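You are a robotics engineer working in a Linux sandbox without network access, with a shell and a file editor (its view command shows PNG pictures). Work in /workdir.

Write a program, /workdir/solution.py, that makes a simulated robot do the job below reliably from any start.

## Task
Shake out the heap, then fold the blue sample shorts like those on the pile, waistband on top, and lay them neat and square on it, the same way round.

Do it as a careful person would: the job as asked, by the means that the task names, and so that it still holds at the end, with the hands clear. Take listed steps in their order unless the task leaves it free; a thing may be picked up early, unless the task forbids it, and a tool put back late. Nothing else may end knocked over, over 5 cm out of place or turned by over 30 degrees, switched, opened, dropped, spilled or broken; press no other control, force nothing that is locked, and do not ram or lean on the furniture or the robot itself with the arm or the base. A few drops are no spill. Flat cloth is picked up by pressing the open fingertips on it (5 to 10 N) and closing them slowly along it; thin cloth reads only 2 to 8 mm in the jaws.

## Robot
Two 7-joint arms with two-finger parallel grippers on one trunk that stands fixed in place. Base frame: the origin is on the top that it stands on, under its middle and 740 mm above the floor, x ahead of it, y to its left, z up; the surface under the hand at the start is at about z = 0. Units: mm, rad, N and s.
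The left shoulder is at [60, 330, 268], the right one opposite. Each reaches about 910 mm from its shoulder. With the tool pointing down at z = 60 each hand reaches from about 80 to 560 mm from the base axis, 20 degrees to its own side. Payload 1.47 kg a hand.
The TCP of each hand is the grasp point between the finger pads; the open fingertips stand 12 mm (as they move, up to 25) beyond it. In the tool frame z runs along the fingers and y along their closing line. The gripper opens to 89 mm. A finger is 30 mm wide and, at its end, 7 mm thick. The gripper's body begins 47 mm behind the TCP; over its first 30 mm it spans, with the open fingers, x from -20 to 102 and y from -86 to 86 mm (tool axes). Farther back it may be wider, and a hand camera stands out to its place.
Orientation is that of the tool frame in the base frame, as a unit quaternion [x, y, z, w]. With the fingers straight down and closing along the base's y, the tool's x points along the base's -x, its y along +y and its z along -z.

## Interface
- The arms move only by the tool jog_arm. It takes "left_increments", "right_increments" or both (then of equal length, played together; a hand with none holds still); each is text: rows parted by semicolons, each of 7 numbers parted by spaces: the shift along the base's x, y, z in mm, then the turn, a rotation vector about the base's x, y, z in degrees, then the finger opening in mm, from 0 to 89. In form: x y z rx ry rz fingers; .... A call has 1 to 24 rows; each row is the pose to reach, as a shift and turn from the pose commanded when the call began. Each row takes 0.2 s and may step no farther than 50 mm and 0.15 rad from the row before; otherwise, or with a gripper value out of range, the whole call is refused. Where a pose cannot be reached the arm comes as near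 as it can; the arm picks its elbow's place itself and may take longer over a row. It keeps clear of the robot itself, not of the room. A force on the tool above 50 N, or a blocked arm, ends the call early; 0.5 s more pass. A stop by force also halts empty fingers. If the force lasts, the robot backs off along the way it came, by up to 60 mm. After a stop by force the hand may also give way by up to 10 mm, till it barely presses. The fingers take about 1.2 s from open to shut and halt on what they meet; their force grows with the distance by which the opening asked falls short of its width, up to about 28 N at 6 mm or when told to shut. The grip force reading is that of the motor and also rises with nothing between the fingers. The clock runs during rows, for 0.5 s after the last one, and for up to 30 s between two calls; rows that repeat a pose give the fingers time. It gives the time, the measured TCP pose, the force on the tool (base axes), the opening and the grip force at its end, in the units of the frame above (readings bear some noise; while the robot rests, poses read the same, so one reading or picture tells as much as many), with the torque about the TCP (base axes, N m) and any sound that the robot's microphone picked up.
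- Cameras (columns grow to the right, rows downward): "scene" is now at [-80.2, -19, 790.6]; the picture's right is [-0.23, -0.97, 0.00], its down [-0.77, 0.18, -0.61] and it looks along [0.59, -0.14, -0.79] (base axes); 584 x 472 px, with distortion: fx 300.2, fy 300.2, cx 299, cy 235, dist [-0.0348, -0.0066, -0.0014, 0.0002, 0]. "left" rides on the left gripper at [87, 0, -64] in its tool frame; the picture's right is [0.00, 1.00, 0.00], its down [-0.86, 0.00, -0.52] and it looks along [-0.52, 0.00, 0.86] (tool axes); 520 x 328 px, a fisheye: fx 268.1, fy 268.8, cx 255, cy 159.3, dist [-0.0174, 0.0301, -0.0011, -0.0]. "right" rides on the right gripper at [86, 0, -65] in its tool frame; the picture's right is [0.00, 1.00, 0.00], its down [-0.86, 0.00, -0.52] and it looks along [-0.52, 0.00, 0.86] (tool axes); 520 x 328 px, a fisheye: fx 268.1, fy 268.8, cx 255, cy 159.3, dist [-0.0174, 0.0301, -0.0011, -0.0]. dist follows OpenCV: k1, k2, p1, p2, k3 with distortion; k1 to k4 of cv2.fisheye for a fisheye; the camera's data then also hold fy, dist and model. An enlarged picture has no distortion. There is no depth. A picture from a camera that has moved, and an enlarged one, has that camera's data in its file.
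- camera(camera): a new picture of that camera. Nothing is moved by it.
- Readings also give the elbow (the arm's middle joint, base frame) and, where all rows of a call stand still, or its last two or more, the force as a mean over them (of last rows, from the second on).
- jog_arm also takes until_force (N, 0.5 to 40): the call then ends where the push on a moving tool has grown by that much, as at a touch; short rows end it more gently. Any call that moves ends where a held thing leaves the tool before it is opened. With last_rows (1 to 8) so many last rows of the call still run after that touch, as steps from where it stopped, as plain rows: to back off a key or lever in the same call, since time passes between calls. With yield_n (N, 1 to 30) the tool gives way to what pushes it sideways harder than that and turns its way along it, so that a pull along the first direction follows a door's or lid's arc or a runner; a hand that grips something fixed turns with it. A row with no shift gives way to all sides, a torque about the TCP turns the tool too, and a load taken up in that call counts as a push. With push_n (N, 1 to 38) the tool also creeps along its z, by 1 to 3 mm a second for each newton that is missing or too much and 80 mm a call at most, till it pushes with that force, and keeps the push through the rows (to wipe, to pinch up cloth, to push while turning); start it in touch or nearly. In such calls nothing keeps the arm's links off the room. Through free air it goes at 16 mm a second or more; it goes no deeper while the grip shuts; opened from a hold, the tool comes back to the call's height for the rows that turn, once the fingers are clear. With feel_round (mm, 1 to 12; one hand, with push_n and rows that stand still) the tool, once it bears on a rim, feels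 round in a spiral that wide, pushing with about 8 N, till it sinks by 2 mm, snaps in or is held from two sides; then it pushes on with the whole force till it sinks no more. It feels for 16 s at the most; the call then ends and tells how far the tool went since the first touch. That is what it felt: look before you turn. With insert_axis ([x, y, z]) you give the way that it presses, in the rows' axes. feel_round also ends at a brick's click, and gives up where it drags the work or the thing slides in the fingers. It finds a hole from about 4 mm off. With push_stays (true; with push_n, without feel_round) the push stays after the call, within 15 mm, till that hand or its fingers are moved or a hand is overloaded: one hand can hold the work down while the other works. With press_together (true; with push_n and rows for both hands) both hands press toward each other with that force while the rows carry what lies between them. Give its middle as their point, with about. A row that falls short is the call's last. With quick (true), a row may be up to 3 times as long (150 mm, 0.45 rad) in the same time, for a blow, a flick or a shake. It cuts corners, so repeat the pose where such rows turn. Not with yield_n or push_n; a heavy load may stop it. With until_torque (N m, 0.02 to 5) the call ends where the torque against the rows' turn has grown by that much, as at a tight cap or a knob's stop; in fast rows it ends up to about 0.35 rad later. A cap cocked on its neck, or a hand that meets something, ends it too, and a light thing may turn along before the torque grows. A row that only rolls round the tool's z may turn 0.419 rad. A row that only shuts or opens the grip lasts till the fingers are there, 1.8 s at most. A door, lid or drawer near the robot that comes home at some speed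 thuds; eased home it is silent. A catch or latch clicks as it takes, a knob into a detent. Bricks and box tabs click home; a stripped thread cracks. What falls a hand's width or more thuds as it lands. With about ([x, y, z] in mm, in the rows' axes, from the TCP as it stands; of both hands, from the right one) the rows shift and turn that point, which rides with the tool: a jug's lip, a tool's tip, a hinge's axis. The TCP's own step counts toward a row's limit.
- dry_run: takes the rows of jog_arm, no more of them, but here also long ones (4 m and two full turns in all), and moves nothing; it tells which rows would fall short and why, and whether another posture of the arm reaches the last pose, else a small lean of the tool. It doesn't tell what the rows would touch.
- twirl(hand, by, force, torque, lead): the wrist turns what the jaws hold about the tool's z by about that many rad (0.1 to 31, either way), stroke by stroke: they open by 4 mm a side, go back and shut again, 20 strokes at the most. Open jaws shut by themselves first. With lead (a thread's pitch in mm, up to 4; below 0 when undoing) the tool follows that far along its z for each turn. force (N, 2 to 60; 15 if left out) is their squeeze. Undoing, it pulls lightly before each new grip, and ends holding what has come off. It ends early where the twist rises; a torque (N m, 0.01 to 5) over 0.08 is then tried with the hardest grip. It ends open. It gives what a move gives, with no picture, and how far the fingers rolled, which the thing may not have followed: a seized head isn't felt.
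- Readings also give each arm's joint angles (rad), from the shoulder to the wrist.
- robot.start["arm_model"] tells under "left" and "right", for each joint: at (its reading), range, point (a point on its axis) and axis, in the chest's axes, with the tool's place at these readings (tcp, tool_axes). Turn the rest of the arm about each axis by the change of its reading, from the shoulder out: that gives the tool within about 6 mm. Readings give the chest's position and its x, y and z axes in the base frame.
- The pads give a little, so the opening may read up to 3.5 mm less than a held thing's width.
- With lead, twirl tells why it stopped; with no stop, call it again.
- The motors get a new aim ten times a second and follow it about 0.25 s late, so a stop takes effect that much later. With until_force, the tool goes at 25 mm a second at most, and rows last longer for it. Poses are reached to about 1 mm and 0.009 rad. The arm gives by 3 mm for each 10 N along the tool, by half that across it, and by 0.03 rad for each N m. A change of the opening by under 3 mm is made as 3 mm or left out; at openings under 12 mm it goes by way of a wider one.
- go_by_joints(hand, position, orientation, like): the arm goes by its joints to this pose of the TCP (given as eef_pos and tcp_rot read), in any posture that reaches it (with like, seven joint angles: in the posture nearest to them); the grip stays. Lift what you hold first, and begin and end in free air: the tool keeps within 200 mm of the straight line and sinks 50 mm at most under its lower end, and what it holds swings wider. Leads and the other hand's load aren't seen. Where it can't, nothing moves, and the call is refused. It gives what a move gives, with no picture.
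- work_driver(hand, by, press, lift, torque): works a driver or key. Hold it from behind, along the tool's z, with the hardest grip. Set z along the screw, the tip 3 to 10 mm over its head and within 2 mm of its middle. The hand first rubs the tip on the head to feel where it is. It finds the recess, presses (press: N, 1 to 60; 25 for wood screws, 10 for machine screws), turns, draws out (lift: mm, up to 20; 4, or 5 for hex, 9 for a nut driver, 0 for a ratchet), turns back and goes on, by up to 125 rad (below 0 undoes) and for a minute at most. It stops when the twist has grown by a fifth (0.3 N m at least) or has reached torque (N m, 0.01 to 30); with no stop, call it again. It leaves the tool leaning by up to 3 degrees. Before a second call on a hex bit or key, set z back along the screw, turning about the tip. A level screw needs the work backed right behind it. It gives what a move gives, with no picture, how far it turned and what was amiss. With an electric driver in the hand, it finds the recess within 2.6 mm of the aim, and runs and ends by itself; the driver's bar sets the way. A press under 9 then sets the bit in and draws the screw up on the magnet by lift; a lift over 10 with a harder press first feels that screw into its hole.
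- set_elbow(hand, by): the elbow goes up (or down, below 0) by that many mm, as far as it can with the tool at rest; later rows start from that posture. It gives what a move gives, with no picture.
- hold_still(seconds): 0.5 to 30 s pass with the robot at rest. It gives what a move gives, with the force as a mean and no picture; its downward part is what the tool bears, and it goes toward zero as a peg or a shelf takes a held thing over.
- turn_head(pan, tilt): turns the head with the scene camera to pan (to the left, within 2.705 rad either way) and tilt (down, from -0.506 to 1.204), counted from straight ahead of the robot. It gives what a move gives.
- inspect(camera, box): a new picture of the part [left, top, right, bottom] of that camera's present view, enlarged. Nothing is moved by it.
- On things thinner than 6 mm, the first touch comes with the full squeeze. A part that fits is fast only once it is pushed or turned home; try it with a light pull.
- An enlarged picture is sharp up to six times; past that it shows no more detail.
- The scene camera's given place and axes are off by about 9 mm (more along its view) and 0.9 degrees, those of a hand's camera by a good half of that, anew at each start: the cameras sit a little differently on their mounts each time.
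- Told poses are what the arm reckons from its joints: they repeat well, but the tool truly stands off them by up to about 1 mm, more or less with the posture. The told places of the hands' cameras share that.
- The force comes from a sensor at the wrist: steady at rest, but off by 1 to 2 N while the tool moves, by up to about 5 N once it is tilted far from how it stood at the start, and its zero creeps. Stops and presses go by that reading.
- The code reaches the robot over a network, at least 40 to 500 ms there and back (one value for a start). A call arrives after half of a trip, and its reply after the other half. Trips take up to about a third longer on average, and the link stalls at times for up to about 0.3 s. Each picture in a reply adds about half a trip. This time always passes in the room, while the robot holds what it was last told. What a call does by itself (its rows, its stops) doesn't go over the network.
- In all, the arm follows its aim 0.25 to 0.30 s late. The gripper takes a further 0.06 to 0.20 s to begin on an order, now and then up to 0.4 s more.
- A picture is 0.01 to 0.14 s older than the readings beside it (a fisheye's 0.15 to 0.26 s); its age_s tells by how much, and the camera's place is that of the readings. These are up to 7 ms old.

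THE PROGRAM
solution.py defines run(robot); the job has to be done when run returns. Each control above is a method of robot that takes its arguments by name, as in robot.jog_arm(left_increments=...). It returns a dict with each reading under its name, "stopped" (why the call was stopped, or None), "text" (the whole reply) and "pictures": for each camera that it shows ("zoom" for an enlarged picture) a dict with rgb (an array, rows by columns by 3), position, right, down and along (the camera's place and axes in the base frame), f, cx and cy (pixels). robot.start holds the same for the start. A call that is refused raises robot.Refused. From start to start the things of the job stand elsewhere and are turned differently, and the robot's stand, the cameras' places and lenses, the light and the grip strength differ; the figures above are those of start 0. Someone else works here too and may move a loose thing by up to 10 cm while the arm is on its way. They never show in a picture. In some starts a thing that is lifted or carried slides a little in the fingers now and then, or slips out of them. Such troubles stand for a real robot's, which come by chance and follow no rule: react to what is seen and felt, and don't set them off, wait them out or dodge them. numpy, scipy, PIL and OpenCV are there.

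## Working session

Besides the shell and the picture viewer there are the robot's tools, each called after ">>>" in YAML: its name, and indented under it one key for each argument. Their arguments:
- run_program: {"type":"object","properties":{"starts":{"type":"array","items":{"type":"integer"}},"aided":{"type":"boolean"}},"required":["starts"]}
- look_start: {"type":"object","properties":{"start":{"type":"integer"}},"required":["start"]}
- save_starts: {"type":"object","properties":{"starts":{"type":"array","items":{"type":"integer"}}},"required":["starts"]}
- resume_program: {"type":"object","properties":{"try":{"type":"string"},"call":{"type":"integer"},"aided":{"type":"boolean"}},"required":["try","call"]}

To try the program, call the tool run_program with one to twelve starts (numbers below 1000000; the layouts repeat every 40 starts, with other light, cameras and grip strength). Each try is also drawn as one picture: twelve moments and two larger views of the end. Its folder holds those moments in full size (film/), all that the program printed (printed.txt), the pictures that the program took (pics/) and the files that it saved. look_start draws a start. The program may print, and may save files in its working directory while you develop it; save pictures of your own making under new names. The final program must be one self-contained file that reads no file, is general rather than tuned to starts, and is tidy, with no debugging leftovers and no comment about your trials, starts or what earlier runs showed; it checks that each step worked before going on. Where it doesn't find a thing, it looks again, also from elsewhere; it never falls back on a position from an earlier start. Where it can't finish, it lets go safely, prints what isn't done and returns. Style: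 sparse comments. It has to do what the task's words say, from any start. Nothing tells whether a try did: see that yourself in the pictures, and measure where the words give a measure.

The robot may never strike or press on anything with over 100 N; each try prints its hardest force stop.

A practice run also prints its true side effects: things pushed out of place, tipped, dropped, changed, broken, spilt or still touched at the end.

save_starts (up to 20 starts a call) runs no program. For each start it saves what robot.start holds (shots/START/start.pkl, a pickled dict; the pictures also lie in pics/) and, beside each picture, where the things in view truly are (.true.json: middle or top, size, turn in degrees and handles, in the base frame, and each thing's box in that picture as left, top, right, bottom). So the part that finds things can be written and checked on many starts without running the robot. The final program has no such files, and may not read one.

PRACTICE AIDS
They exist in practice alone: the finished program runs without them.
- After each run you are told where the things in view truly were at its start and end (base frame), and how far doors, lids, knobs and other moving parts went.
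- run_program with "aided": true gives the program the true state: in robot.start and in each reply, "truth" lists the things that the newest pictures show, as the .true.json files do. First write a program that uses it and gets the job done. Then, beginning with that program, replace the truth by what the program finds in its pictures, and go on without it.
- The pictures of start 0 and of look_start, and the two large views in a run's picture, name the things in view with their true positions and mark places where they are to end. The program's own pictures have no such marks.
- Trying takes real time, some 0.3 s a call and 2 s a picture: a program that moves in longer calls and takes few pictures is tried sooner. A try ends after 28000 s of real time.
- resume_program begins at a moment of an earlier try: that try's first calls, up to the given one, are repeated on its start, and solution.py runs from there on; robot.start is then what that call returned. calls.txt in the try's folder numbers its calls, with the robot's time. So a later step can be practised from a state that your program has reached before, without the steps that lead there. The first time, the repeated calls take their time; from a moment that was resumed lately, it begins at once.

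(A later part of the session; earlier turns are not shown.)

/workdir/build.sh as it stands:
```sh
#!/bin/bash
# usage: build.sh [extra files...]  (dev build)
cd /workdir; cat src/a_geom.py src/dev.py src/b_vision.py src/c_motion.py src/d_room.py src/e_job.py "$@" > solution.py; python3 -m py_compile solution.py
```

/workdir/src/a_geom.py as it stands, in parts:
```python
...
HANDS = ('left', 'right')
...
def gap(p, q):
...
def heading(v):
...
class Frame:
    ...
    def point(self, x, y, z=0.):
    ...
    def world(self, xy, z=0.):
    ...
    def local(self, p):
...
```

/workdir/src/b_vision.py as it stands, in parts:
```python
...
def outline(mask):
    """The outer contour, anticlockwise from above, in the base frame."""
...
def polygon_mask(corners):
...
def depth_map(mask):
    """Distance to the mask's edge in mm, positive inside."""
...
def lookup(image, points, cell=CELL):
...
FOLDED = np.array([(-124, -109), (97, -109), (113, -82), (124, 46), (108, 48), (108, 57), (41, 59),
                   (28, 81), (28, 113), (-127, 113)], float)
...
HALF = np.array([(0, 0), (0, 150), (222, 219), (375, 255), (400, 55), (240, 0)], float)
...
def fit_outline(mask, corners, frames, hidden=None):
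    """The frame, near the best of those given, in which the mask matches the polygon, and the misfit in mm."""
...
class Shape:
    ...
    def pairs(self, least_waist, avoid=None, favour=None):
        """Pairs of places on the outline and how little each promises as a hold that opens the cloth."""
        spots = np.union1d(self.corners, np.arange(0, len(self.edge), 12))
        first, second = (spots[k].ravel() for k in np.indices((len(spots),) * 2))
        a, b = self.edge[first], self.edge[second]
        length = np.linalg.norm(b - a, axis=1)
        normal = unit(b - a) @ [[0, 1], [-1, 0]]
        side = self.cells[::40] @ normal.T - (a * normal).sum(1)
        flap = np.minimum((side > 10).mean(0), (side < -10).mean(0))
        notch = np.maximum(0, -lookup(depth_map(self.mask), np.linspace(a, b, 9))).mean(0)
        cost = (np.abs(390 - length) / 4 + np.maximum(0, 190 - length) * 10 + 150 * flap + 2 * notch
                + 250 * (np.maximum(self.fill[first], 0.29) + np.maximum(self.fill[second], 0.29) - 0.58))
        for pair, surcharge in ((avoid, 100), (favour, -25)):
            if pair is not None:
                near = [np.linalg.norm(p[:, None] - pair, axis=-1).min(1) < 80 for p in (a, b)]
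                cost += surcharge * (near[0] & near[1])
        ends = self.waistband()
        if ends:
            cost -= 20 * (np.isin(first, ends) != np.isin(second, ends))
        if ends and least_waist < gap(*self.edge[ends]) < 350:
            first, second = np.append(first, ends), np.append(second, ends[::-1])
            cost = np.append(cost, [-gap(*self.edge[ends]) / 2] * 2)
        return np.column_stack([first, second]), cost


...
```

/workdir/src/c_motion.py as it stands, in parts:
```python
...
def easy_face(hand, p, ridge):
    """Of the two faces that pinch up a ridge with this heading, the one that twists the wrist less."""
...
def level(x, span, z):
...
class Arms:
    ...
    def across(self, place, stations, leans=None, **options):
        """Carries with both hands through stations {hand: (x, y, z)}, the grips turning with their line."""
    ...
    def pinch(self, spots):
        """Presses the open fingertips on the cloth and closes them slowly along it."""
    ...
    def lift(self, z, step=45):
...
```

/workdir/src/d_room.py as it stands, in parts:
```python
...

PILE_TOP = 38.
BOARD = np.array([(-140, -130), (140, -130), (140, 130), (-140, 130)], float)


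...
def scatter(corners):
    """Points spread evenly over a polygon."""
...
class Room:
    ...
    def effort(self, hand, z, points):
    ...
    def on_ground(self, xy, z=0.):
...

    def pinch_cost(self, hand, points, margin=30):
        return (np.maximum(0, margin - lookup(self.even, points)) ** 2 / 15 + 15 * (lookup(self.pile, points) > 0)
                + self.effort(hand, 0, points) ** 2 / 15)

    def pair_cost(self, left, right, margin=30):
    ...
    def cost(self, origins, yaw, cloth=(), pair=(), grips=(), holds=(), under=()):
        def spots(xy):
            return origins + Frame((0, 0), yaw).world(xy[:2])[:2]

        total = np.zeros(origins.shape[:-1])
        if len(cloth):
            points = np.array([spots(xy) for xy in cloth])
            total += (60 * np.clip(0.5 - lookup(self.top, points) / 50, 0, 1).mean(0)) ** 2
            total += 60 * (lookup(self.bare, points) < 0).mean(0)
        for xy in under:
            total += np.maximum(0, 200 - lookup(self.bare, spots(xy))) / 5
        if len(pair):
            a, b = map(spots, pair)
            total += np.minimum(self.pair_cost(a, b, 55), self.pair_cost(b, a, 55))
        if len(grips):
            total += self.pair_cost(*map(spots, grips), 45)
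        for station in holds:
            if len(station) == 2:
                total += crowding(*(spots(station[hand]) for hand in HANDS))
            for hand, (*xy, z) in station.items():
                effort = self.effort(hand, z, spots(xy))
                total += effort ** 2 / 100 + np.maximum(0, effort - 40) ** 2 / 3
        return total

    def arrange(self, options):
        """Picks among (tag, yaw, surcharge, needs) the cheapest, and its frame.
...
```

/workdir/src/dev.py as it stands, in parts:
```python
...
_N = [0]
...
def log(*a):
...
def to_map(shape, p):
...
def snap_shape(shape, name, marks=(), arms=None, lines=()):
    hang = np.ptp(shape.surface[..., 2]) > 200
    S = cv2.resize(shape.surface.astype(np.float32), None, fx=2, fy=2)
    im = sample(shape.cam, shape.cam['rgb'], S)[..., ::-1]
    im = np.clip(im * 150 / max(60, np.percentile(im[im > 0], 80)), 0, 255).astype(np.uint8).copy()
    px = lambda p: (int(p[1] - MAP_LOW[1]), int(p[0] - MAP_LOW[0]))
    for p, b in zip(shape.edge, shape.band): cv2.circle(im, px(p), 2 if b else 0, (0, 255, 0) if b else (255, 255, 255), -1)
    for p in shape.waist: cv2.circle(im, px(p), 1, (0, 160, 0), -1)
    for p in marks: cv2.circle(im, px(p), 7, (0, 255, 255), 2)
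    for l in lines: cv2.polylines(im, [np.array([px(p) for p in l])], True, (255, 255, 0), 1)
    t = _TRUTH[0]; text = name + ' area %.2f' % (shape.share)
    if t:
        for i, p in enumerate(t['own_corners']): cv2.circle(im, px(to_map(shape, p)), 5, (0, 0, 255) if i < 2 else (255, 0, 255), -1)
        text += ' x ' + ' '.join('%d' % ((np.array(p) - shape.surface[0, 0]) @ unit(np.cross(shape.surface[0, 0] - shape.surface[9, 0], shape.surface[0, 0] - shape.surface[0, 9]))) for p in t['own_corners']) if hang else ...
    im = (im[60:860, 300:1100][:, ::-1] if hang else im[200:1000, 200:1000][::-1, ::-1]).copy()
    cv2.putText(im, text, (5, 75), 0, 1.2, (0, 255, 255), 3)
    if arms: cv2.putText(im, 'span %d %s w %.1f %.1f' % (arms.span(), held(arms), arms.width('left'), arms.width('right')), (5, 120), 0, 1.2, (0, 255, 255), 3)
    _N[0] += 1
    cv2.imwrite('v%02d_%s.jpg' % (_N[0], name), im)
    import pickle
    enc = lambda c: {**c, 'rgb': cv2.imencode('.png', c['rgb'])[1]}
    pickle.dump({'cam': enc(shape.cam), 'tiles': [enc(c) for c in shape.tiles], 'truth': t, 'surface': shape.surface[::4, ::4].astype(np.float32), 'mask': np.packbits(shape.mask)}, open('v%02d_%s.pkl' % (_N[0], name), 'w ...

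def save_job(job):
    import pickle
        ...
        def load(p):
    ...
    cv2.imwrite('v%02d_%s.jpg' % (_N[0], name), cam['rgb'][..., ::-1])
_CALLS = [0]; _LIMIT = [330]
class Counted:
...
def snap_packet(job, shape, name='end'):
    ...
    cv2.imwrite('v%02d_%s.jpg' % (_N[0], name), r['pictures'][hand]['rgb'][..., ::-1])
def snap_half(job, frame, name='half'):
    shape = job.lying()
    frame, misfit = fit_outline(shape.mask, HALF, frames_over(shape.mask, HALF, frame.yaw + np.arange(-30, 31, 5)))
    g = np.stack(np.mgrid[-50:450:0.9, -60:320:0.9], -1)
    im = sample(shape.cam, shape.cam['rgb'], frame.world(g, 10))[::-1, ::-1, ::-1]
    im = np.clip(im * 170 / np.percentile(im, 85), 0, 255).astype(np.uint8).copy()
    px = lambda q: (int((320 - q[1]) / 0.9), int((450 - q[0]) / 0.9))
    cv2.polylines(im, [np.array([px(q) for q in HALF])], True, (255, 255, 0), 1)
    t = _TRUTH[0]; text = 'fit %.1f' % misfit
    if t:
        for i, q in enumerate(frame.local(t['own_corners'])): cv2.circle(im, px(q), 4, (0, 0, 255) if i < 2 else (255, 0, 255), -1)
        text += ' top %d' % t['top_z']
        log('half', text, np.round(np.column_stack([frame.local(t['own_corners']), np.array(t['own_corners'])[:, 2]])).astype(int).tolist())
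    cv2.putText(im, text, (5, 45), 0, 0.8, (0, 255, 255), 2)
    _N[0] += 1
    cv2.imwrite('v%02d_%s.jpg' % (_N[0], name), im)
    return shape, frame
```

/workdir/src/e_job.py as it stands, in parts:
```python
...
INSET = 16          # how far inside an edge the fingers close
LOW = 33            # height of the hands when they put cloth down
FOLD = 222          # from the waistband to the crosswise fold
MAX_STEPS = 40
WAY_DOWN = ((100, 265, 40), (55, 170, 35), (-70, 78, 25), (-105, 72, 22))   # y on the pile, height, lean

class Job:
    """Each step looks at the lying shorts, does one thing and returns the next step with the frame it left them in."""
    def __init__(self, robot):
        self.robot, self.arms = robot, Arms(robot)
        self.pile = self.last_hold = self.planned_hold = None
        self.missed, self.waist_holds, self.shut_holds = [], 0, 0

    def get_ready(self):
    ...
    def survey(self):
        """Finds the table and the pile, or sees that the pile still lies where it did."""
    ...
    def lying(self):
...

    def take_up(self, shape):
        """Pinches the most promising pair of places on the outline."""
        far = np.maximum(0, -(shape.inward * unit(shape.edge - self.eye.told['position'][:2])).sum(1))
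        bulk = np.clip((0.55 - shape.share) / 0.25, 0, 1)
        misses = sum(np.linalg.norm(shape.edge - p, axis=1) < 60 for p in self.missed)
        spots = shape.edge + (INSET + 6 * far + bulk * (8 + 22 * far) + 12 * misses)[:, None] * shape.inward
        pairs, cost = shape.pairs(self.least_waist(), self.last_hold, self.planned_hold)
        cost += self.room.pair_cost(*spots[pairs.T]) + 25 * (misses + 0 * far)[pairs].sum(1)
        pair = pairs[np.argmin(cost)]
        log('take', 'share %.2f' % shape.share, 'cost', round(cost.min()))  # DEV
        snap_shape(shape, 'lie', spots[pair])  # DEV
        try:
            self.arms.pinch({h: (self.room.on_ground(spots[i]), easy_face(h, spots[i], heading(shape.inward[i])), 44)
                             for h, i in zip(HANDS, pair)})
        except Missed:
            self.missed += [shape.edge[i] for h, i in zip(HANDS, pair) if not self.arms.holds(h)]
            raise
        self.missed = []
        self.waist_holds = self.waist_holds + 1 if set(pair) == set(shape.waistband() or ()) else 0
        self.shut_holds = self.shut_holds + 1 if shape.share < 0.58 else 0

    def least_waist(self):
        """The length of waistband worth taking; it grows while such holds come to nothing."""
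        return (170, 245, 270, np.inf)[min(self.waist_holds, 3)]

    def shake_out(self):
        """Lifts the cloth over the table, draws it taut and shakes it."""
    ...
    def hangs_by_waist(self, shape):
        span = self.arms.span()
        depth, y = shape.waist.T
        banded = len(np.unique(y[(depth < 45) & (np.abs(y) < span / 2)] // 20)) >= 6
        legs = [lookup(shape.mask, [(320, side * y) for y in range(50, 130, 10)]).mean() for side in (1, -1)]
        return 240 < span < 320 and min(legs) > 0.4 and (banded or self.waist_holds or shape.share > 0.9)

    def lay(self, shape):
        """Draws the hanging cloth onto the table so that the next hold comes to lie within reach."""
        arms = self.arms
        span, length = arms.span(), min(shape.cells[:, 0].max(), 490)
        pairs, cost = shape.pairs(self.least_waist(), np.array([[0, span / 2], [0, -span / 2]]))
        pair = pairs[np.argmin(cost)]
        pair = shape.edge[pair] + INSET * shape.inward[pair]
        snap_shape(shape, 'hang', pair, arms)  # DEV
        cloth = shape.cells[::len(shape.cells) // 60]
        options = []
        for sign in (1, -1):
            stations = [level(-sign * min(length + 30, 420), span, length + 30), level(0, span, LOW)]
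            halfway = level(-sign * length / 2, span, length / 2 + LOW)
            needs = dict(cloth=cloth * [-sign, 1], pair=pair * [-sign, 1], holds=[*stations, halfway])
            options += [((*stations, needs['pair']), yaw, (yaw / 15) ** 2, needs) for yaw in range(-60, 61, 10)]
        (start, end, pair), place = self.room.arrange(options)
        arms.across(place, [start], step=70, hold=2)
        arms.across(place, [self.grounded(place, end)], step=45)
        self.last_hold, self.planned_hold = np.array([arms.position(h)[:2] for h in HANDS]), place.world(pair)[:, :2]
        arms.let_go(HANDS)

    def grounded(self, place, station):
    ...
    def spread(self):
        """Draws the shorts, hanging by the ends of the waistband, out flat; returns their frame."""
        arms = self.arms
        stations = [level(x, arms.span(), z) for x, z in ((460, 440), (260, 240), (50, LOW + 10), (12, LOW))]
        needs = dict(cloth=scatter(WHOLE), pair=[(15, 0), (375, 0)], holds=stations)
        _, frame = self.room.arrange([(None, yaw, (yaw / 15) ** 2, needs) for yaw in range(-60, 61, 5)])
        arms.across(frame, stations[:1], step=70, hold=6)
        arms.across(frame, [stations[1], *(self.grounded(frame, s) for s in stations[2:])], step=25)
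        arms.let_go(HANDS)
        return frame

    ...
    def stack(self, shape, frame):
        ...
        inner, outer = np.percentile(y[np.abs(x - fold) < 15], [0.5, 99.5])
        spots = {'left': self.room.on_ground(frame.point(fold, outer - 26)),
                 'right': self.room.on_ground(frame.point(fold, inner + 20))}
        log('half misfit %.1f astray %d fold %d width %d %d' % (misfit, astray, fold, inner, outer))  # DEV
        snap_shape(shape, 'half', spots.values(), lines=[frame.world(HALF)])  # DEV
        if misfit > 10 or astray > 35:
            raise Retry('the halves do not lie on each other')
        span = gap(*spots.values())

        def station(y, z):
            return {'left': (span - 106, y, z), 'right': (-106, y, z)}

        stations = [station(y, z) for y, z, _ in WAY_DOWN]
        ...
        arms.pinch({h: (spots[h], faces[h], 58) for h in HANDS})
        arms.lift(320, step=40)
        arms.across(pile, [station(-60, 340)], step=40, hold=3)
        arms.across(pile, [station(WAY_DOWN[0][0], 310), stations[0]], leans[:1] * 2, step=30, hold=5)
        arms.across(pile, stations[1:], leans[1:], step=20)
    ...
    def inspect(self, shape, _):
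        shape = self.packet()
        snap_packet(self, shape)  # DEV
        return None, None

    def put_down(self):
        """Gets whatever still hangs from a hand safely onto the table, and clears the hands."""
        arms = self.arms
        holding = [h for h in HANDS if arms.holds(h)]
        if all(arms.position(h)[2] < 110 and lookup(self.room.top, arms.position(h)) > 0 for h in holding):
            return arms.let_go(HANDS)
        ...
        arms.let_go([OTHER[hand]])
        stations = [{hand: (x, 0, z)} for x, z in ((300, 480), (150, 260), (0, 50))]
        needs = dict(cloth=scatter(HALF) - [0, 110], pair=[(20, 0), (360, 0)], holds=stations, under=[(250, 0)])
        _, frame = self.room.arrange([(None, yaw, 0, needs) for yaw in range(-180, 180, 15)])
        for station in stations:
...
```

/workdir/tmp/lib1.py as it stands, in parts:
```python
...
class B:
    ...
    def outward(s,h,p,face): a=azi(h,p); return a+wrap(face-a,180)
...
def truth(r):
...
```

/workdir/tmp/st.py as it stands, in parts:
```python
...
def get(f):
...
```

View /workdir/tmp/a.jpg

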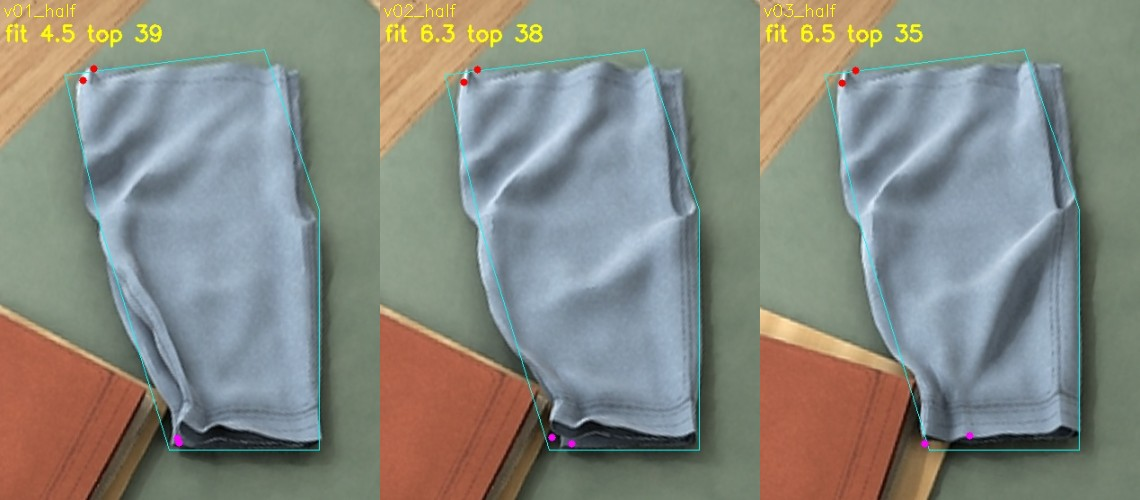

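```bash
cd /workdir && python3 - <<'E'
def sub(p, pairs):
    s=open(p).read()
    for a,b in pairs:
        assert s.count(a)==1, (p, a, s.count(a))
        s=s.replace(a,b)
    open(p,'w').write(s)
open('tmp/ed.py','w').write('''def sub(p, pairs):
    s=open(p).read()
    for a,b in pairs:
        assert s.count(a)==1, (p, a, s.count(a))
        s=s.replace(a,b)
    open(p,'w').write(s)
''')
sub('src/b_vision.py', [
('''        """Pairs of places on the outline and how little each promises as a hold that opens the cloth."""
''','''        """Pairs of places on the outline and how little each promises as a hold that opens the cloth.

        Best are the two ends of the waistband; next the outer hem corners, from which the waistband hangs free."""
'''),
('''        cost = (np.abs(390 - length) / 4 + np.maximum(0, 190 - length) * 10 + 150 * flap + 2 * notch
                + 250 * (np.maximum(self.fill[first], 0.29) + np.maximum(self.fill[second], 0.29) - 0.58))
        for pair, surcharge in ((avoid, 100), (favour, -25)):
''','''        dull = 250 * np.maximum(0, self.fill - 0.29) + 25 * maximum_filter1d(self.band, 31, mode='wrap')
        cost = (np.maximum(0, 480 - length) / 4 + np.maximum(0, 190 - length) * 10 + 120 * flap + notch
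                + dull[first] + dull[second])
        for pair, surcharge in ((avoid, 100), (favour, -35)):
'''),
('''        if ends:
            cost -= 20 * (np.isin(first, ends) != np.isin(second, ends))
''',''),
])
sub('src/d_room.py', [
('''            total += (60 * np.clip(0.5 - lookup(self.top, points) / 50, 0, 1).mean(0)) ** 2
''','''            overhang = np.clip(0.5 - lookup(self.top, points) / 50, 0, 1).mean(0)
            total += (60 * overhang) ** 2 + (400 * np.maximum(0, overhang - 0.08)) ** 2
'''),
('''                effort = self.effort(hand, z, spots(xy))
''','''                effort = self.effort(hand, z, spots(xy))
                if z <= LOW:
                    total += np.maximum(0, 20 - lookup(self.top, spots(xy))) ** 2 / 5
'''),
('''PILE_TOP = 38.
''','''PILE_TOP = 38.
LOW = 33            # height of the hands when they put cloth down
'''),
])
sub('src/e_job.py', [
('''LOW = 33            # height of the hands when they put cloth down
''',''),
('''WAY_DOWN = ((100, 265, 40), (55, 170, 35), (-70, 78, 25), (-105, 72, 22))''','''PACKET = np.array([259., 230.])
WAY_DOWN = ((100, 265, 40), (55, 170, 35), (-66, 78, 25), (-101, 72, 22))'''),
('''self.shut_holds + 1 if shape.share < 0.58 else 0''','''self.shut_holds + (0.5 + 0.5 * (shape.share > 0.45)) if shape.share < 0.6 else 0'''),
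('''(170, 245, 270, np.inf)''','''(215, 245, 270, np.inf)'''),
('''return 240 < span < 320 and''','''return 222 < span < 320 and'''),
('''        pair = shape.edge[pair] + INSET * shape.inward[pair]
''','''        pair = shape.edge[pair] + INSET * shape.inward[pair]
        if span > 485 and shape.share > 0.7:
            pair = np.array([(length - 35, 125), (length - 35, -125)])
'''),
('''            stations = [level(-sign * min(length + 30, 420), span, length + 30), level(0, span, LOW)]
            halfway = level(-sign * length / 2, span, length / 2 + LOW)
            needs = dict(cloth=cloth * [-sign, 1], pair=pair * [-sign, 1], holds=[*stations, halfway])
            options += [((*stations, needs['pair']), yaw, (yaw / 15) ** 2, needs) for yaw in range(-60, 61, 10)]
        (start, end, pair), place = self.room.arrange(options)
        arms.across(place, [start], step=70, hold=2)
        arms.across(place, [self.grounded(place, end)], step=45)
''','''            far, narrow = min(length + 60, 460), min(span, 440)
            stations = [level(sign * far, span, length + 40), level(sign * (far / 2 + 25), span, length / 2 + 40),
                        level(sign * 50, narrow, LOW + 12), level(0, narrow, LOW)]
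            needs = dict(cloth=cloth * [sign, 1], pair=pair * [sign, 1], holds=stations)
            options += [(needs, yaw, (yaw / 15) ** 2, needs) for yaw in range(-60, 61, 10)]
        needs, place = self.room.arrange(options)
        (start, *way_down), pair = needs['holds'], needs['pair']
        arms.across(place, [start], step=70, hold=2)
        arms.across(place, [self.grounded(place, s) for s in way_down], step=45)
'''),
('''((460, 440), (260, 240), (50, LOW + 10), (12, LOW))''','''((480, 440), (300, 240), (85, LOW + 12), (12, LOW))'''),
('''        spots = {'left': self.room.on_ground(frame.point(fold, outer - 26)),
                 'right': self.room.on_ground(frame.point(fold, inner + 20))}
''','''        # A slightly slanted fold swings legs that lie too narrow outward.
        slant = np.clip((254 - np.percentile(y, 99.9)) / 3.3, 0, 5)
        spots = {'left': self.room.on_ground(frame.point(fold + slant, outer - 26)),
                 'right': self.room.on_ground(frame.point(fold - slant, inner + 20))}
'''),
('''width %d %d' % (misfit, astray, fold, inner, outer))  # DEV
        snap_shape(shape, 'half', spots.values(), lines=[frame.world(HALF)])  # DEV
''','''width %d %d slant %.1f' % (misfit, astray, fold, inner, outer, slant))  # DEV
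        snap_half(self, frame, shape=shape)  # DEV
'''),
('''            return {'left': (span - 106, y, z), 'right': (-106, y, z)}
''','''            return {'left': (span - 104, y - slant, z), 'right': (-104, y + slant, z)}
'''),
('''        arms.lift(320, step=40)
''','''        arms.lift(320, step=40)
        pile = self.survey()
'''),
('''        snap_packet(self, shape)  # DEV
''','''        snap_packet(self, shape)  # DEV
        xy = self.pile.local(shape.cells)
        low, high = xy.min(0), xy.max(0)
        off = np.abs([low + PACKET / 2, high - PACKET / 2, high - low - PACKET]).max()
        frame, misfit = fit_outline(shape.mask, FOLDED, [self.pile])
        astray = -lookup(depth_map(polygon_mask(frame.world(FOLDED))), shape.edge).min()
        log('packet off %d misfit %.1f astray %d turn %.1f' % (off, misfit, astray, frame.yaw - self.pile.yaw))  # DEV
'''),
('''for x, z in ((300, 480), (150, 260), (0, 50))]
        needs = dict(cloth=scatter(HALF) - [0, 110], pair=[(20, 0), (360, 0)], holds=stations, under=[(250, 0)])
''','''for x, z in ((420, 520), (240, 260), (50, LOW + 15), (0, LOW))]
        needs = dict(cloth=scatter(HALF) * [1.1, 0.8] - [0, 90], pair=[(20, 0), (400, 0)], holds=stations)
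'''),
])
sub('src/dev.py', [
('''def snap_half(job, frame, name='half'):
    shape = job.lying()
''','''def snap_half(job, frame, name='half', shape=None):
    shape = shape or job.lying()
'''),
('''    cv2.imwrite('v%02d_%s.jpg' % (_N[0], name), im)
    return shape, frame
''','''    cv2.imwrite('v%02d_%s.jpg' % (_N[0], name), im)
    import pickle
    enc = lambda c: {**c, 'rgb': cv2.imencode('.png', c['rgb'])[1]}
    pickle.dump({'cam': enc(shape.cam), 'tiles': [enc(c) for c in shape.tiles], 'truth': t, 'surface': shape.surface[::4, ::4].astype(np.float32), 'mask': np.packbits(shape.mask), 'frame': (frame.origin, frame.yaw)}, open('v%02d_%s.pkl' % (_N[0], name), 'wb'))
    return shape, frame
'''),
('_LIMIT = [330]','_LIMIT = [290]')])
E
./build.sh; cat tmp/st.py | head -30; cat tmp/off.py
```

```text
exec(open('/workdir/tmp/off.py').read())
dec=lambda c:{**c,'rgb':cv2.imdecode(c['rgb'],1)}
def get(f):
    d=pickle.load(open(f,'rb')); mask=np.unpackbits(d['mask'])[:560*650].reshape(560,650)>0
    S=d['surface']; ij=np.indices((560,650))/4
    surface=np.dstack([map_coordinates(S[...,k],ij,order=1,mode='nearest') for k in range(3)])
    sh=Shape(mask,surface,[dec(t) for t in d['tiles']]); sh.cam=dec(d['cam']); sh.truth=d['truth']
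    return sh
if __name__=='__main__':
    for f in sorted(glob.glob('/workdir/runs/'+sys.argv[1])):
        sh=get(f); e=sh.waistband(); tr=sh.truth
        W=np.array([to_map(sh,p) for p in tr['own_corners'][2:]])
        onout=np.linalg.norm(sh.edge[:,None]-W,axis=-1).min(0)
        print(f[14:],'%.2f'%sh.share,'W gap %d'%gap(*W),'off outline',onout,'|', e and ('len %d'%gap(*sh.edge[e]), np.linalg.norm(sh.edge[e][:,None]-W,axis=-1).min(1)))
import sys,glob,json,os,pickle
src=''.join(open('/workdir/src/'+f).read() for f in ('a_geom.py','dev.py','b_vision.py','c_motion.py','d_room.py','e_job.py'))
exec(src)
def log(*a): print(*a)
def load(p):
    c={k:(np.array(v) if isinstance(v,list) else v) for k,v in json.load(open(p[:-4]+'.json')).items()}; c['rgb']=cv2.imread(p)[:,:,::-1]; return c
def loadv(p):
    c=pickle.load(open(p,'rb')); c['rgb']=cv2.imdecode(c['rgb'],1); return c
def calib(s,use=(0,1,3,4,5)):
    fs=sorted(glob.glob(f'/workdir/runs/012_start{s}/pics/*zoom.png')); lg=json.load(open(f'/workdir/runs/012_start{s}/log.json')); S=[]
    for i,(f,(h,p,q,w)) in enumerate(zip(fs,lg)):
        if i not in use: continue
        c=load(f); p=np.array(p); R=Rot.from_quat(q); o=finger_offset(c,p,R,w)
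        if o is not None: S.append((c,p+R.apply([0,0,6]),project(c,p+R.apply([0,0,6]))+o))
    return mount_error(S)
def fake(s):
    class R: start=None
    j=Job(R); sc=remounted(load(sorted(glob.glob(f'/workdir/runs/012_start{s}/pics/*scene.png'))[-1]),calib(s))
    class E:
        tint=table_colour(sc)
        whole=staticmethod(lambda:sc)
    j.eye=E; j.survey(); j.sc=sc; return j
```

```bash
cd /workdir && cat > tmp/pol.py <<'E'
exec(open('/workdir/tmp/st.py').read().split("if __name__")[0])
import builtins
def jobof(folder):
    class R: start=None
    j=Job(R); d=pickle.load(open(folder+'/job.pkl','rb'))
    class E:
        tint=d['tint']; told=d['told']; whole=staticmethod(lambda:d['cam'])
    j.eye=E; globals()['save_job']=lambda j:None; j.survey(); return j
if __name__=='__main__':
  for folder in sorted(glob.glob('/workdir/runs/'+sys.argv[1])):
    _l=log; log=lambda *a:None; j=jobof(folder); log=_l; out=[]
    for f in sorted(glob.glob(folder+'/v*_lie.pkl')):
        sh=get(f); C=np.array([to_map(sh,p) for p in sh.truth['own_corners']])
        spots=sh.edge+INSET*sh.inward
        pairs,cost=sh.pairs(215); cost+=j.room.pair_cost(*spots[pairs.T]); pair=pairs[np.argmin(cost)]
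        d=np.linalg.norm(sh.edge[pair][:,None]-C,axis=-1)
        out.append('%s %.2f %s len %d c%d'%(f[-11:-8],sh.share,' '.join('HHWW'[k.argmin()]+'%d'%k.min() for k in d),gap(*sh.edge[pair]),cost.min()))
    print(folder[-8:],' | '.join(out))
E
python3 tmp/pol.py '025_*'
cat > tmp/l3.py <<'E'
exec(open('/workdir/tmp/pol.py').read().split("if __name__")[0])
for folder,v,span in (('025_start3','v06',491),('025_start8','v04',558),('025_start3','v04',392),('025_start4','v15',373)):
    j=jobof('/workdir/runs/'+folder); sh=get(f'/workdir/runs/{folder}/{v}_hang.pkl')
    j.arms.span=lambda:span; snap_shape=lambda *a,**k:None
    class Stop(Exception): pass
    def across(place,st,**k): print('start',{h:place.point(*s) for h,s in st[0].items()}); raise Stop
    j.arms.across=across
    try: j.lay(sh)
    except Stop: pass
E
python3 tmp/l3.py
```

```text
5_start0 v01 0.29 W78 H64 len 270 c111 | v03 0.56 W2 W10 len 290 c-145
5_start1 v01 0.28 H52 H109 len 203 c126 | v03 0.35 W84 H111 len 346 c88 | v04 0.45 W14 H103 len 425 c61 | v06 0.77 W10 W4 len 254 c-121 | v08 0.85 W2 W8 len 264 c-132
_start11 v01 0.29 H111 H111 len 193 c95 | v03 0.50 W14 W151 len 340 c85 | v05 0.69 H10 W87 len 366 c41 | v07 0.71 H18 H89 len 430 c80 | v09 0.50 H7 W114 len 410 c34 | v11 0.67 W75 H84 len 380 c72 | v13 0.62 H56 H15 len 426 c34
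_start13 v01 0.28 H86 H119 len 265 c129 | v03 0.43 H10 H14 len 316 c61 | v05 0.58 H150 H14 len 476 c65
5_start2 v01 0.27 H116 H127 len 289 c102 | v03 0.54 H34 H173 len 244 c76 | v05 0.59 H28 H4 len 470 c28 | v07 0.66 W2 H5 len 350 c57
5_start3 v01 0.26 W66 W92 len 219 c100 | v03 0.49 H25 H10 len 343 c60 | v05 0.80 H131 H196 len 302 c100
5_start4 v01 0.29 H120 W90 len 232 c84 | v03 0.32 W14 H143 len 212 c116 | v05 0.52 H8 W10 len 338 c65 | v07 0.56 H7 W8 len 498 c9 | v08 0.32 W136 H16 len 215 c93 | v10 0.59 H103 H7 len 369 c42 | v12 0.81 H142 H189 len 343 c99 | v14 0.64 W50 W6 len 237 c-109
5_start8 v01 0.28 H50 H107 len 203 c131 | v03 0.56 H11 H12 len 359 c40 | v05 0.69 W25 W4 len 222 c-111 | v07 0.83 W20 W14 len 223 c-52 | v09 0.83 H122 W18 len 382 c65 | v11 0.57 W8 W10 len 250 c-98 | v15 0.83 H8 H6 len 411 c21Traceback (most recent call last):
  File "/workdir/tmp/l3.py", line 1, in <module>
    exec(open('/workdir/tmp/pol.py').read().split("if __name__")[0])
    ~~~~^^^^^^^^^^^^^^^^^^^^^^^^^^^^^^^^^^^^^^^^^^^^^^^^^^^^^^^^^^^^
  File "<string>", line 1
    exec(open('/workdir/tmp/st.py').read().split("
                                                 ^
SyntaxError: unterminated string literal (detected at line 1)
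```

```bash
cd /workdir && python3 - <<'E'
exec(open('tmp/ed.py').read())
sub('src/e_job.py', [
('''    def take_up(self, shape):
        """Pinches the most promising pair of places on the outline."""
''','''    def choose_hold(self, shape):
        """The most promising pair of places on the outline, and where to pinch them."""
'''),
('''        spots = shape.edge + (INSET + 6 * far + bulk * (8 + 22 * far) + 12 * misses)[:, None] * shape.inward
        pairs, cost = shape.pairs(self.least_waist(), self.last_hold, self.planned_hold)
        cost += self.room.pair_cost(*spots[pairs.T]) + 25 * (misses + 0 * far)[pairs].sum(1)
        pair = pairs[np.argmin(cost)]
        log('take', 'share %.2f' % shape.share, 'cost', round(cost.min()))  # DEV
        snap_shape(shape, 'lie', spots[pair])  # DEV
        try:
            self.arms.pinch({h: (self.room.on_ground(spots[i]), easy_face(h, spots[i], heading(shape.inward[i])), 44)
                             for h, i in zip(HANDS, pair)})
''','''        spots = shape.edge + (INSET + 6 * far + bulk * (8 + 22 * far) + 12 * misses)[:, None] * shape.inward
        deeper = min_over((0, 12, 24, 36, 48), lambda d: self.room.edge_cost(spots + d * shape.inward, 30) + 0.7 * d)
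        spots += deeper[:, None] * shape.inward
        pairs, cost = shape.pairs(self.least_waist(), self.last_hold, self.planned_hold)
        cost += self.room.pair_cost(*spots[pairs.T]) + (25 * misses + 0.7 * deeper)[pairs].sum(1)
        pair = pairs[np.argmin(cost)]
        log('take', 'share %.2f' % shape.share, 'cost', round(cost.min()), 'len', round(gap(*shape.edge[pair])), deeper[pair])  # DEV
        return pair, spots[pair]

    def take_up(self, shape):
        pair, spots = self.choose_hold(shape)
        snap_shape(shape, 'lie', spots)  # DEV
        try:
            self.arms.pinch({h: (self.room.on_ground(p), easy_face(h, p, heading(shape.inward[i])), 44)
                             for h, i, p in zip(HANDS, pair, spots)})
'''),
('''        deeper = min_over((0, 12, 24, 36, 48), lambda d: self.room.edge_cost(spots + d * shape.inward, 30) + 0.7 * d)
''','''        deeper = 12 * np.argmin([self.room.edge_cost(spots + 12 * k * shape.inward, 30) + 8 * k for k in range(5)], 0)
'''),
('''        return (215, 245, 270, np.inf)[min(self.waist_holds, 3)]
''','''        return 160 if self.hung_by_hems else (215, 245, 270, np.inf)[min(self.waist_holds, 3)]
'''),
('''        self.missed, self.waist_holds, self.shut_holds = [], 0, 0
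''','''        self.missed, self.waist_holds, self.shut_holds, self.hung_by_hems = [], 0, 0, False
'''),
('''        if span > 485 and shape.share > 0.7:
''','''        self.hung_by_hems = span > 480 and shape.share > 0.66
        if self.hung_by_hems:
'''),
('''        self.last_hold = self.planned_hold = None
        self.shake_out()
''','''        self.last_hold, self.planned_hold, self.hung_by_hems = None, None, False
        self.shake_out()
'''),
])
sub('src/d_room.py', [
('''    def pinch_cost(self, hand, points, margin=30):
        return (np.maximum(0, margin - lookup(self.even, points)) ** 2 / 15 + 15 * (lookup(self.pile, points) > 0)
                + self.effort(hand, 0, points) ** 2 / 15)
''','''    def edge_cost(self, points, margin):
        return np.maximum(0, margin - lookup(self.even, points)) ** 2 / 15 + 15 * (lookup(self.pile, points) > 0)

    def pinch_cost(self, hand, points, margin=30):
        return self.edge_cost(points, margin) + self.effort(hand, 0, points) ** 2 / 15
'''),
])
E
sed -i 's/^if __name__/if  __name__/' tmp/pol.py
python3 - <<'E'
s=open('/workdir/tmp/pol.py').read()
s=s.replace('''        spots=sh.edge+INSET*sh.inward
        pairs,cost=sh.pairs(215); cost+=j.room.pair_cost(*spots[pairs.T]); pair=pairs[np.argmin(cost)]
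        d=np.linalg.norm(sh.edge[pair][:,None]-C,axis=-1)
''','''        log=lambda *a:None; pair,spots=j.choose_hold(sh); log=_l
        d=np.linalg.norm(spots[:,None]-C,axis=-1)
''').replace(" c%d'","'").replace(",cost.min()))","))")
open('/workdir/tmp/pol.py','w').write(s)
s=open('/workdir/tmp/l3.py').read().replace('split("if __name__")','split("if  __name__")'); open('/workdir/tmp/l3.py','w').write(s)
E
./build.sh; python3 tmp/pol.py '025_start[34]';  python3 tmp/l3.py; grep -h "span" runs/025_start{2,13}/log.txt | head -3; python3 - <<'E'
import pickle,glob,numpy as np
for s in (2,13,1):
  for f in sorted(glob.glob(f'/workdir/runs/025_start{s}/v*_hang.pkl')):
    d=pickle.load(open(f,'rb')); c=np.array(d['truth']['own_corners']); print(s,f[-12:], 'share %.2f'%(np.unpackbits(d['mask']).sum()*4/147000), c[:,2], 'HH %d'%np.linalg.norm(c[0]-c[1]))
E
```

```text
5_start3 v01 0.26 W66 W59 len 219 | v03 0.49 H22 H24 len 343 | v05 0.80 H46 H55 len 459
5_start4 v01 0.29 H89 H79 len 232 | v03 0.32 W22 H37 len 222 | v05 0.52 H10 H56 len 433 | v07 0.56 H14 W24 len 498 | v08 0.32 W37 H43 len 333 | v10 0.59 H92 H20 len 369 | v12 0.81 H129 H179 len 343 | v14 0.64 W38 W12 len 237
table [ 558. -386.    0.] 90.0 758.0 pile [304. 151.   0.] 81.03370287706687 2.240699999804167
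arrange 293 {'c [ 190. -155.    0.] 10.0
start {'left': array([591., 165., 430.]), 'right': array([ 676., -319.,  430.])}
table [ 808. -158.    0.] 135.0 789.1311678041872 pile [213. 166.   0.] 134.16859459010377 1.5416496541378721
arrange 21 {'c [ 250. -245.    0.] 20.0
start {'left': array([587., 175., 444.]), 'right': array([ 778., -350.,  444.])}
table [ 558. -386.    0.] 90.0 758.0 pile [304. 151.   0.] 81.03370287706687 2.240699999804167
arrange 39 {'c [ 280. -200.    0.] 40.0
start {'left': array([486., 229., 414.]), 'right': array([738., -71., 414.])}
table [ 560. -390.    0.] 90.0 760.0 pile [303. 276.   0.] 73.27380327556517 2.437219816280125
arrange 3037 {'c [220.  85.   0.] -30.0
start {'left': array([712.,  17., 530.]), 'right': array([ 525., -307.,  530.])}
2 v02_hang.pkl share 0.58 [310. 330. 484. 370.] HH 389
2 v04_hang.pkl share 0.43 [468. 219. 438. 316.] HH 440
2 v06_hang.pkl share 0.72 [487. 508. 199. 188.] HH 564
13 v02_hang.pkl share 0.32 [271. 397. 485. 415.] HH 268
13 v04_hang.pkl share 0.75 [501. 492. 210. 208.] HH 572
1 v02_hang.pkl share 0.50 [374. 376. 231. 400.] HH 114
1 v05_hang.pkl share 0.65 [ 96. 430. 501. 254.] HH 349
1 v07_hang.pkl share 0.58 [148. 174. 502. 492.] HH 294
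```

```bash
cd /workdir && cat > tmp/l3.py <<'E'
exec(open('/workdir/tmp/pol.py').read().split("if  __name__")[0])
for folder,v,span in (('025_start3','v06',491),('025_start4','v15',373),('025_start4','v11',375),('025_start2','v06',560),('025_start13','v04',560)):
    j=jobof('/workdir/runs/'+folder); sh=get(f'/workdir/runs/{folder}/{v}_hang.pkl')
    j.arms.span=lambda:span; snap_shape=lambda *a,**k:None
    class Stop(Exception): pass
    orig=j.room.arrange
    def arr(options):
        needs,place=orig(options); o=place.origin[None,:2]
        print(' length',sh.cells[:,0].max(),'cloth %d pair %d'%(j.room.cost(o,place.yaw,cloth=needs['cloth'])[0],j.room.cost(o,place.yaw,pair=needs['pair'])[0]),'holds',[int(j.room.cost(o,place.yaw,holds=[h])[0]) for h in needs['holds']], 'over %.2f'%(lookup(j.room.top,place.world(needs['cloth']))<0).mean(), needs['holds'][0]['left'])
        raise Stop
    j.room.arrange=arr
    try: j.lay(sh)
    except Stop: pass
E
python3 tmp/l3.py | grep -v table
```

```text
arrange 293 {'c [ 190. -155.    0.] 10.0
 length 390.0 cloth 15 pair 238 holds [3, 0, 2, 32] over 0.03 (np.float64(450.0), 245.5, np.float64(430.0))
arrange 3037 {'c [220.  85.   0.] -30.0
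 length 558.0 cloth 1071 pair 1255 holds [94, 0, 0, 610] over 0.15 (460, 186.5, 530)
arrange 1163 {'c [160.  -5.   0.] 0.0
 length 486.0 cloth 30 pair 1074 holds [15, 0, 8, 34] over 0.07 (460, 187.5, np.float64(526.0))
arrange 111 {'c [190.  -5.   0.] 0.0
 length 366.0 cloth 5 pair 47 holds [0, 0, 6, 51] over 0.00 (np.float64(426.0), 280.0, np.float64(406.0))
arrange 138 {'c [190.  -5.   0.] 0.0
 length 374.0 cloth 8 pair 70 holds [0, 0, 6, 51] over 0.00 (np.float64(434.0), 280.0, np.float64(414.0))
```

```bash
cd /workdir && python3 - <<'E'
exec(open('tmp/ed.py').read())
sub('src/d_room.py', [
('''            total += np.minimum(self.pair_cost(a, b, 55), self.pair_cost(b, a, 55))
''','''            wish = np.minimum(self.pair_cost(a, b, 55), self.pair_cost(b, a, 55))
            total += np.minimum(wish, 12 * np.sqrt(wish))
''')])
sub('src/e_job.py', [
('''        span, length = arms.span(), min(shape.cells[:, 0].max(), 490)
''','''        span, length = arms.span(), min(shape.cells[:, 0].max(), 460)
        shrink = [length / shape.cells[:, 0].max(), 1]
'''),
('''        pair = shape.edge[pair] + INSET * shape.inward[pair]
''','''        pair = shape.edge[pair] * shrink + INSET * shape.inward[pair]
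'''),
('''[(length - 35, 125), (length - 35, -125)]''','''[(305, 120), (305, -120)]'''),
('''        cloth = shape.cells[::len(shape.cells) // 60]
''','''        cloth = shape.cells[::len(shape.cells) // 60] * shrink
'''),
])
E
./build.sh; python3 tmp/l3.py | grep -v table
```

```text
arrange 62 {'c [190.  55.   0.] -10.0
 length 390.0 cloth 20 pair 5 holds [3, 0, 5, 26] over 0.02 (np.float64(450.0), 245.5, np.float64(430.0))
arrange 413 {'c [235.  85.   0.] -30.0
 length 558.0 cloth 96 pair 200 holds [40, 0, 0, 71] over 0.11 (460, 186.5, 500)
arrange 385 {'c [160.  -5.   0.] 0.0
 length 486.0 cloth 20 pair 314 holds [7, 0, 8, 34] over 0.05 (460, 187.5, 500)
arrange 36 {'c [190. -80.   0.] 10.0
 length 366.0 cloth 0 pair 5 holds [0, 0, 3, 25] over 0.00 (np.float64(426.0), 280.0, np.float64(406.0))
arrange 37 {'c [190. -65.   0.] 10.0
 length 374.0 cloth 4 pair 2 holds [0, 0, 4, 24] over 0.02 (np.float64(434.0), 280.0, np.float64(414.0))
```

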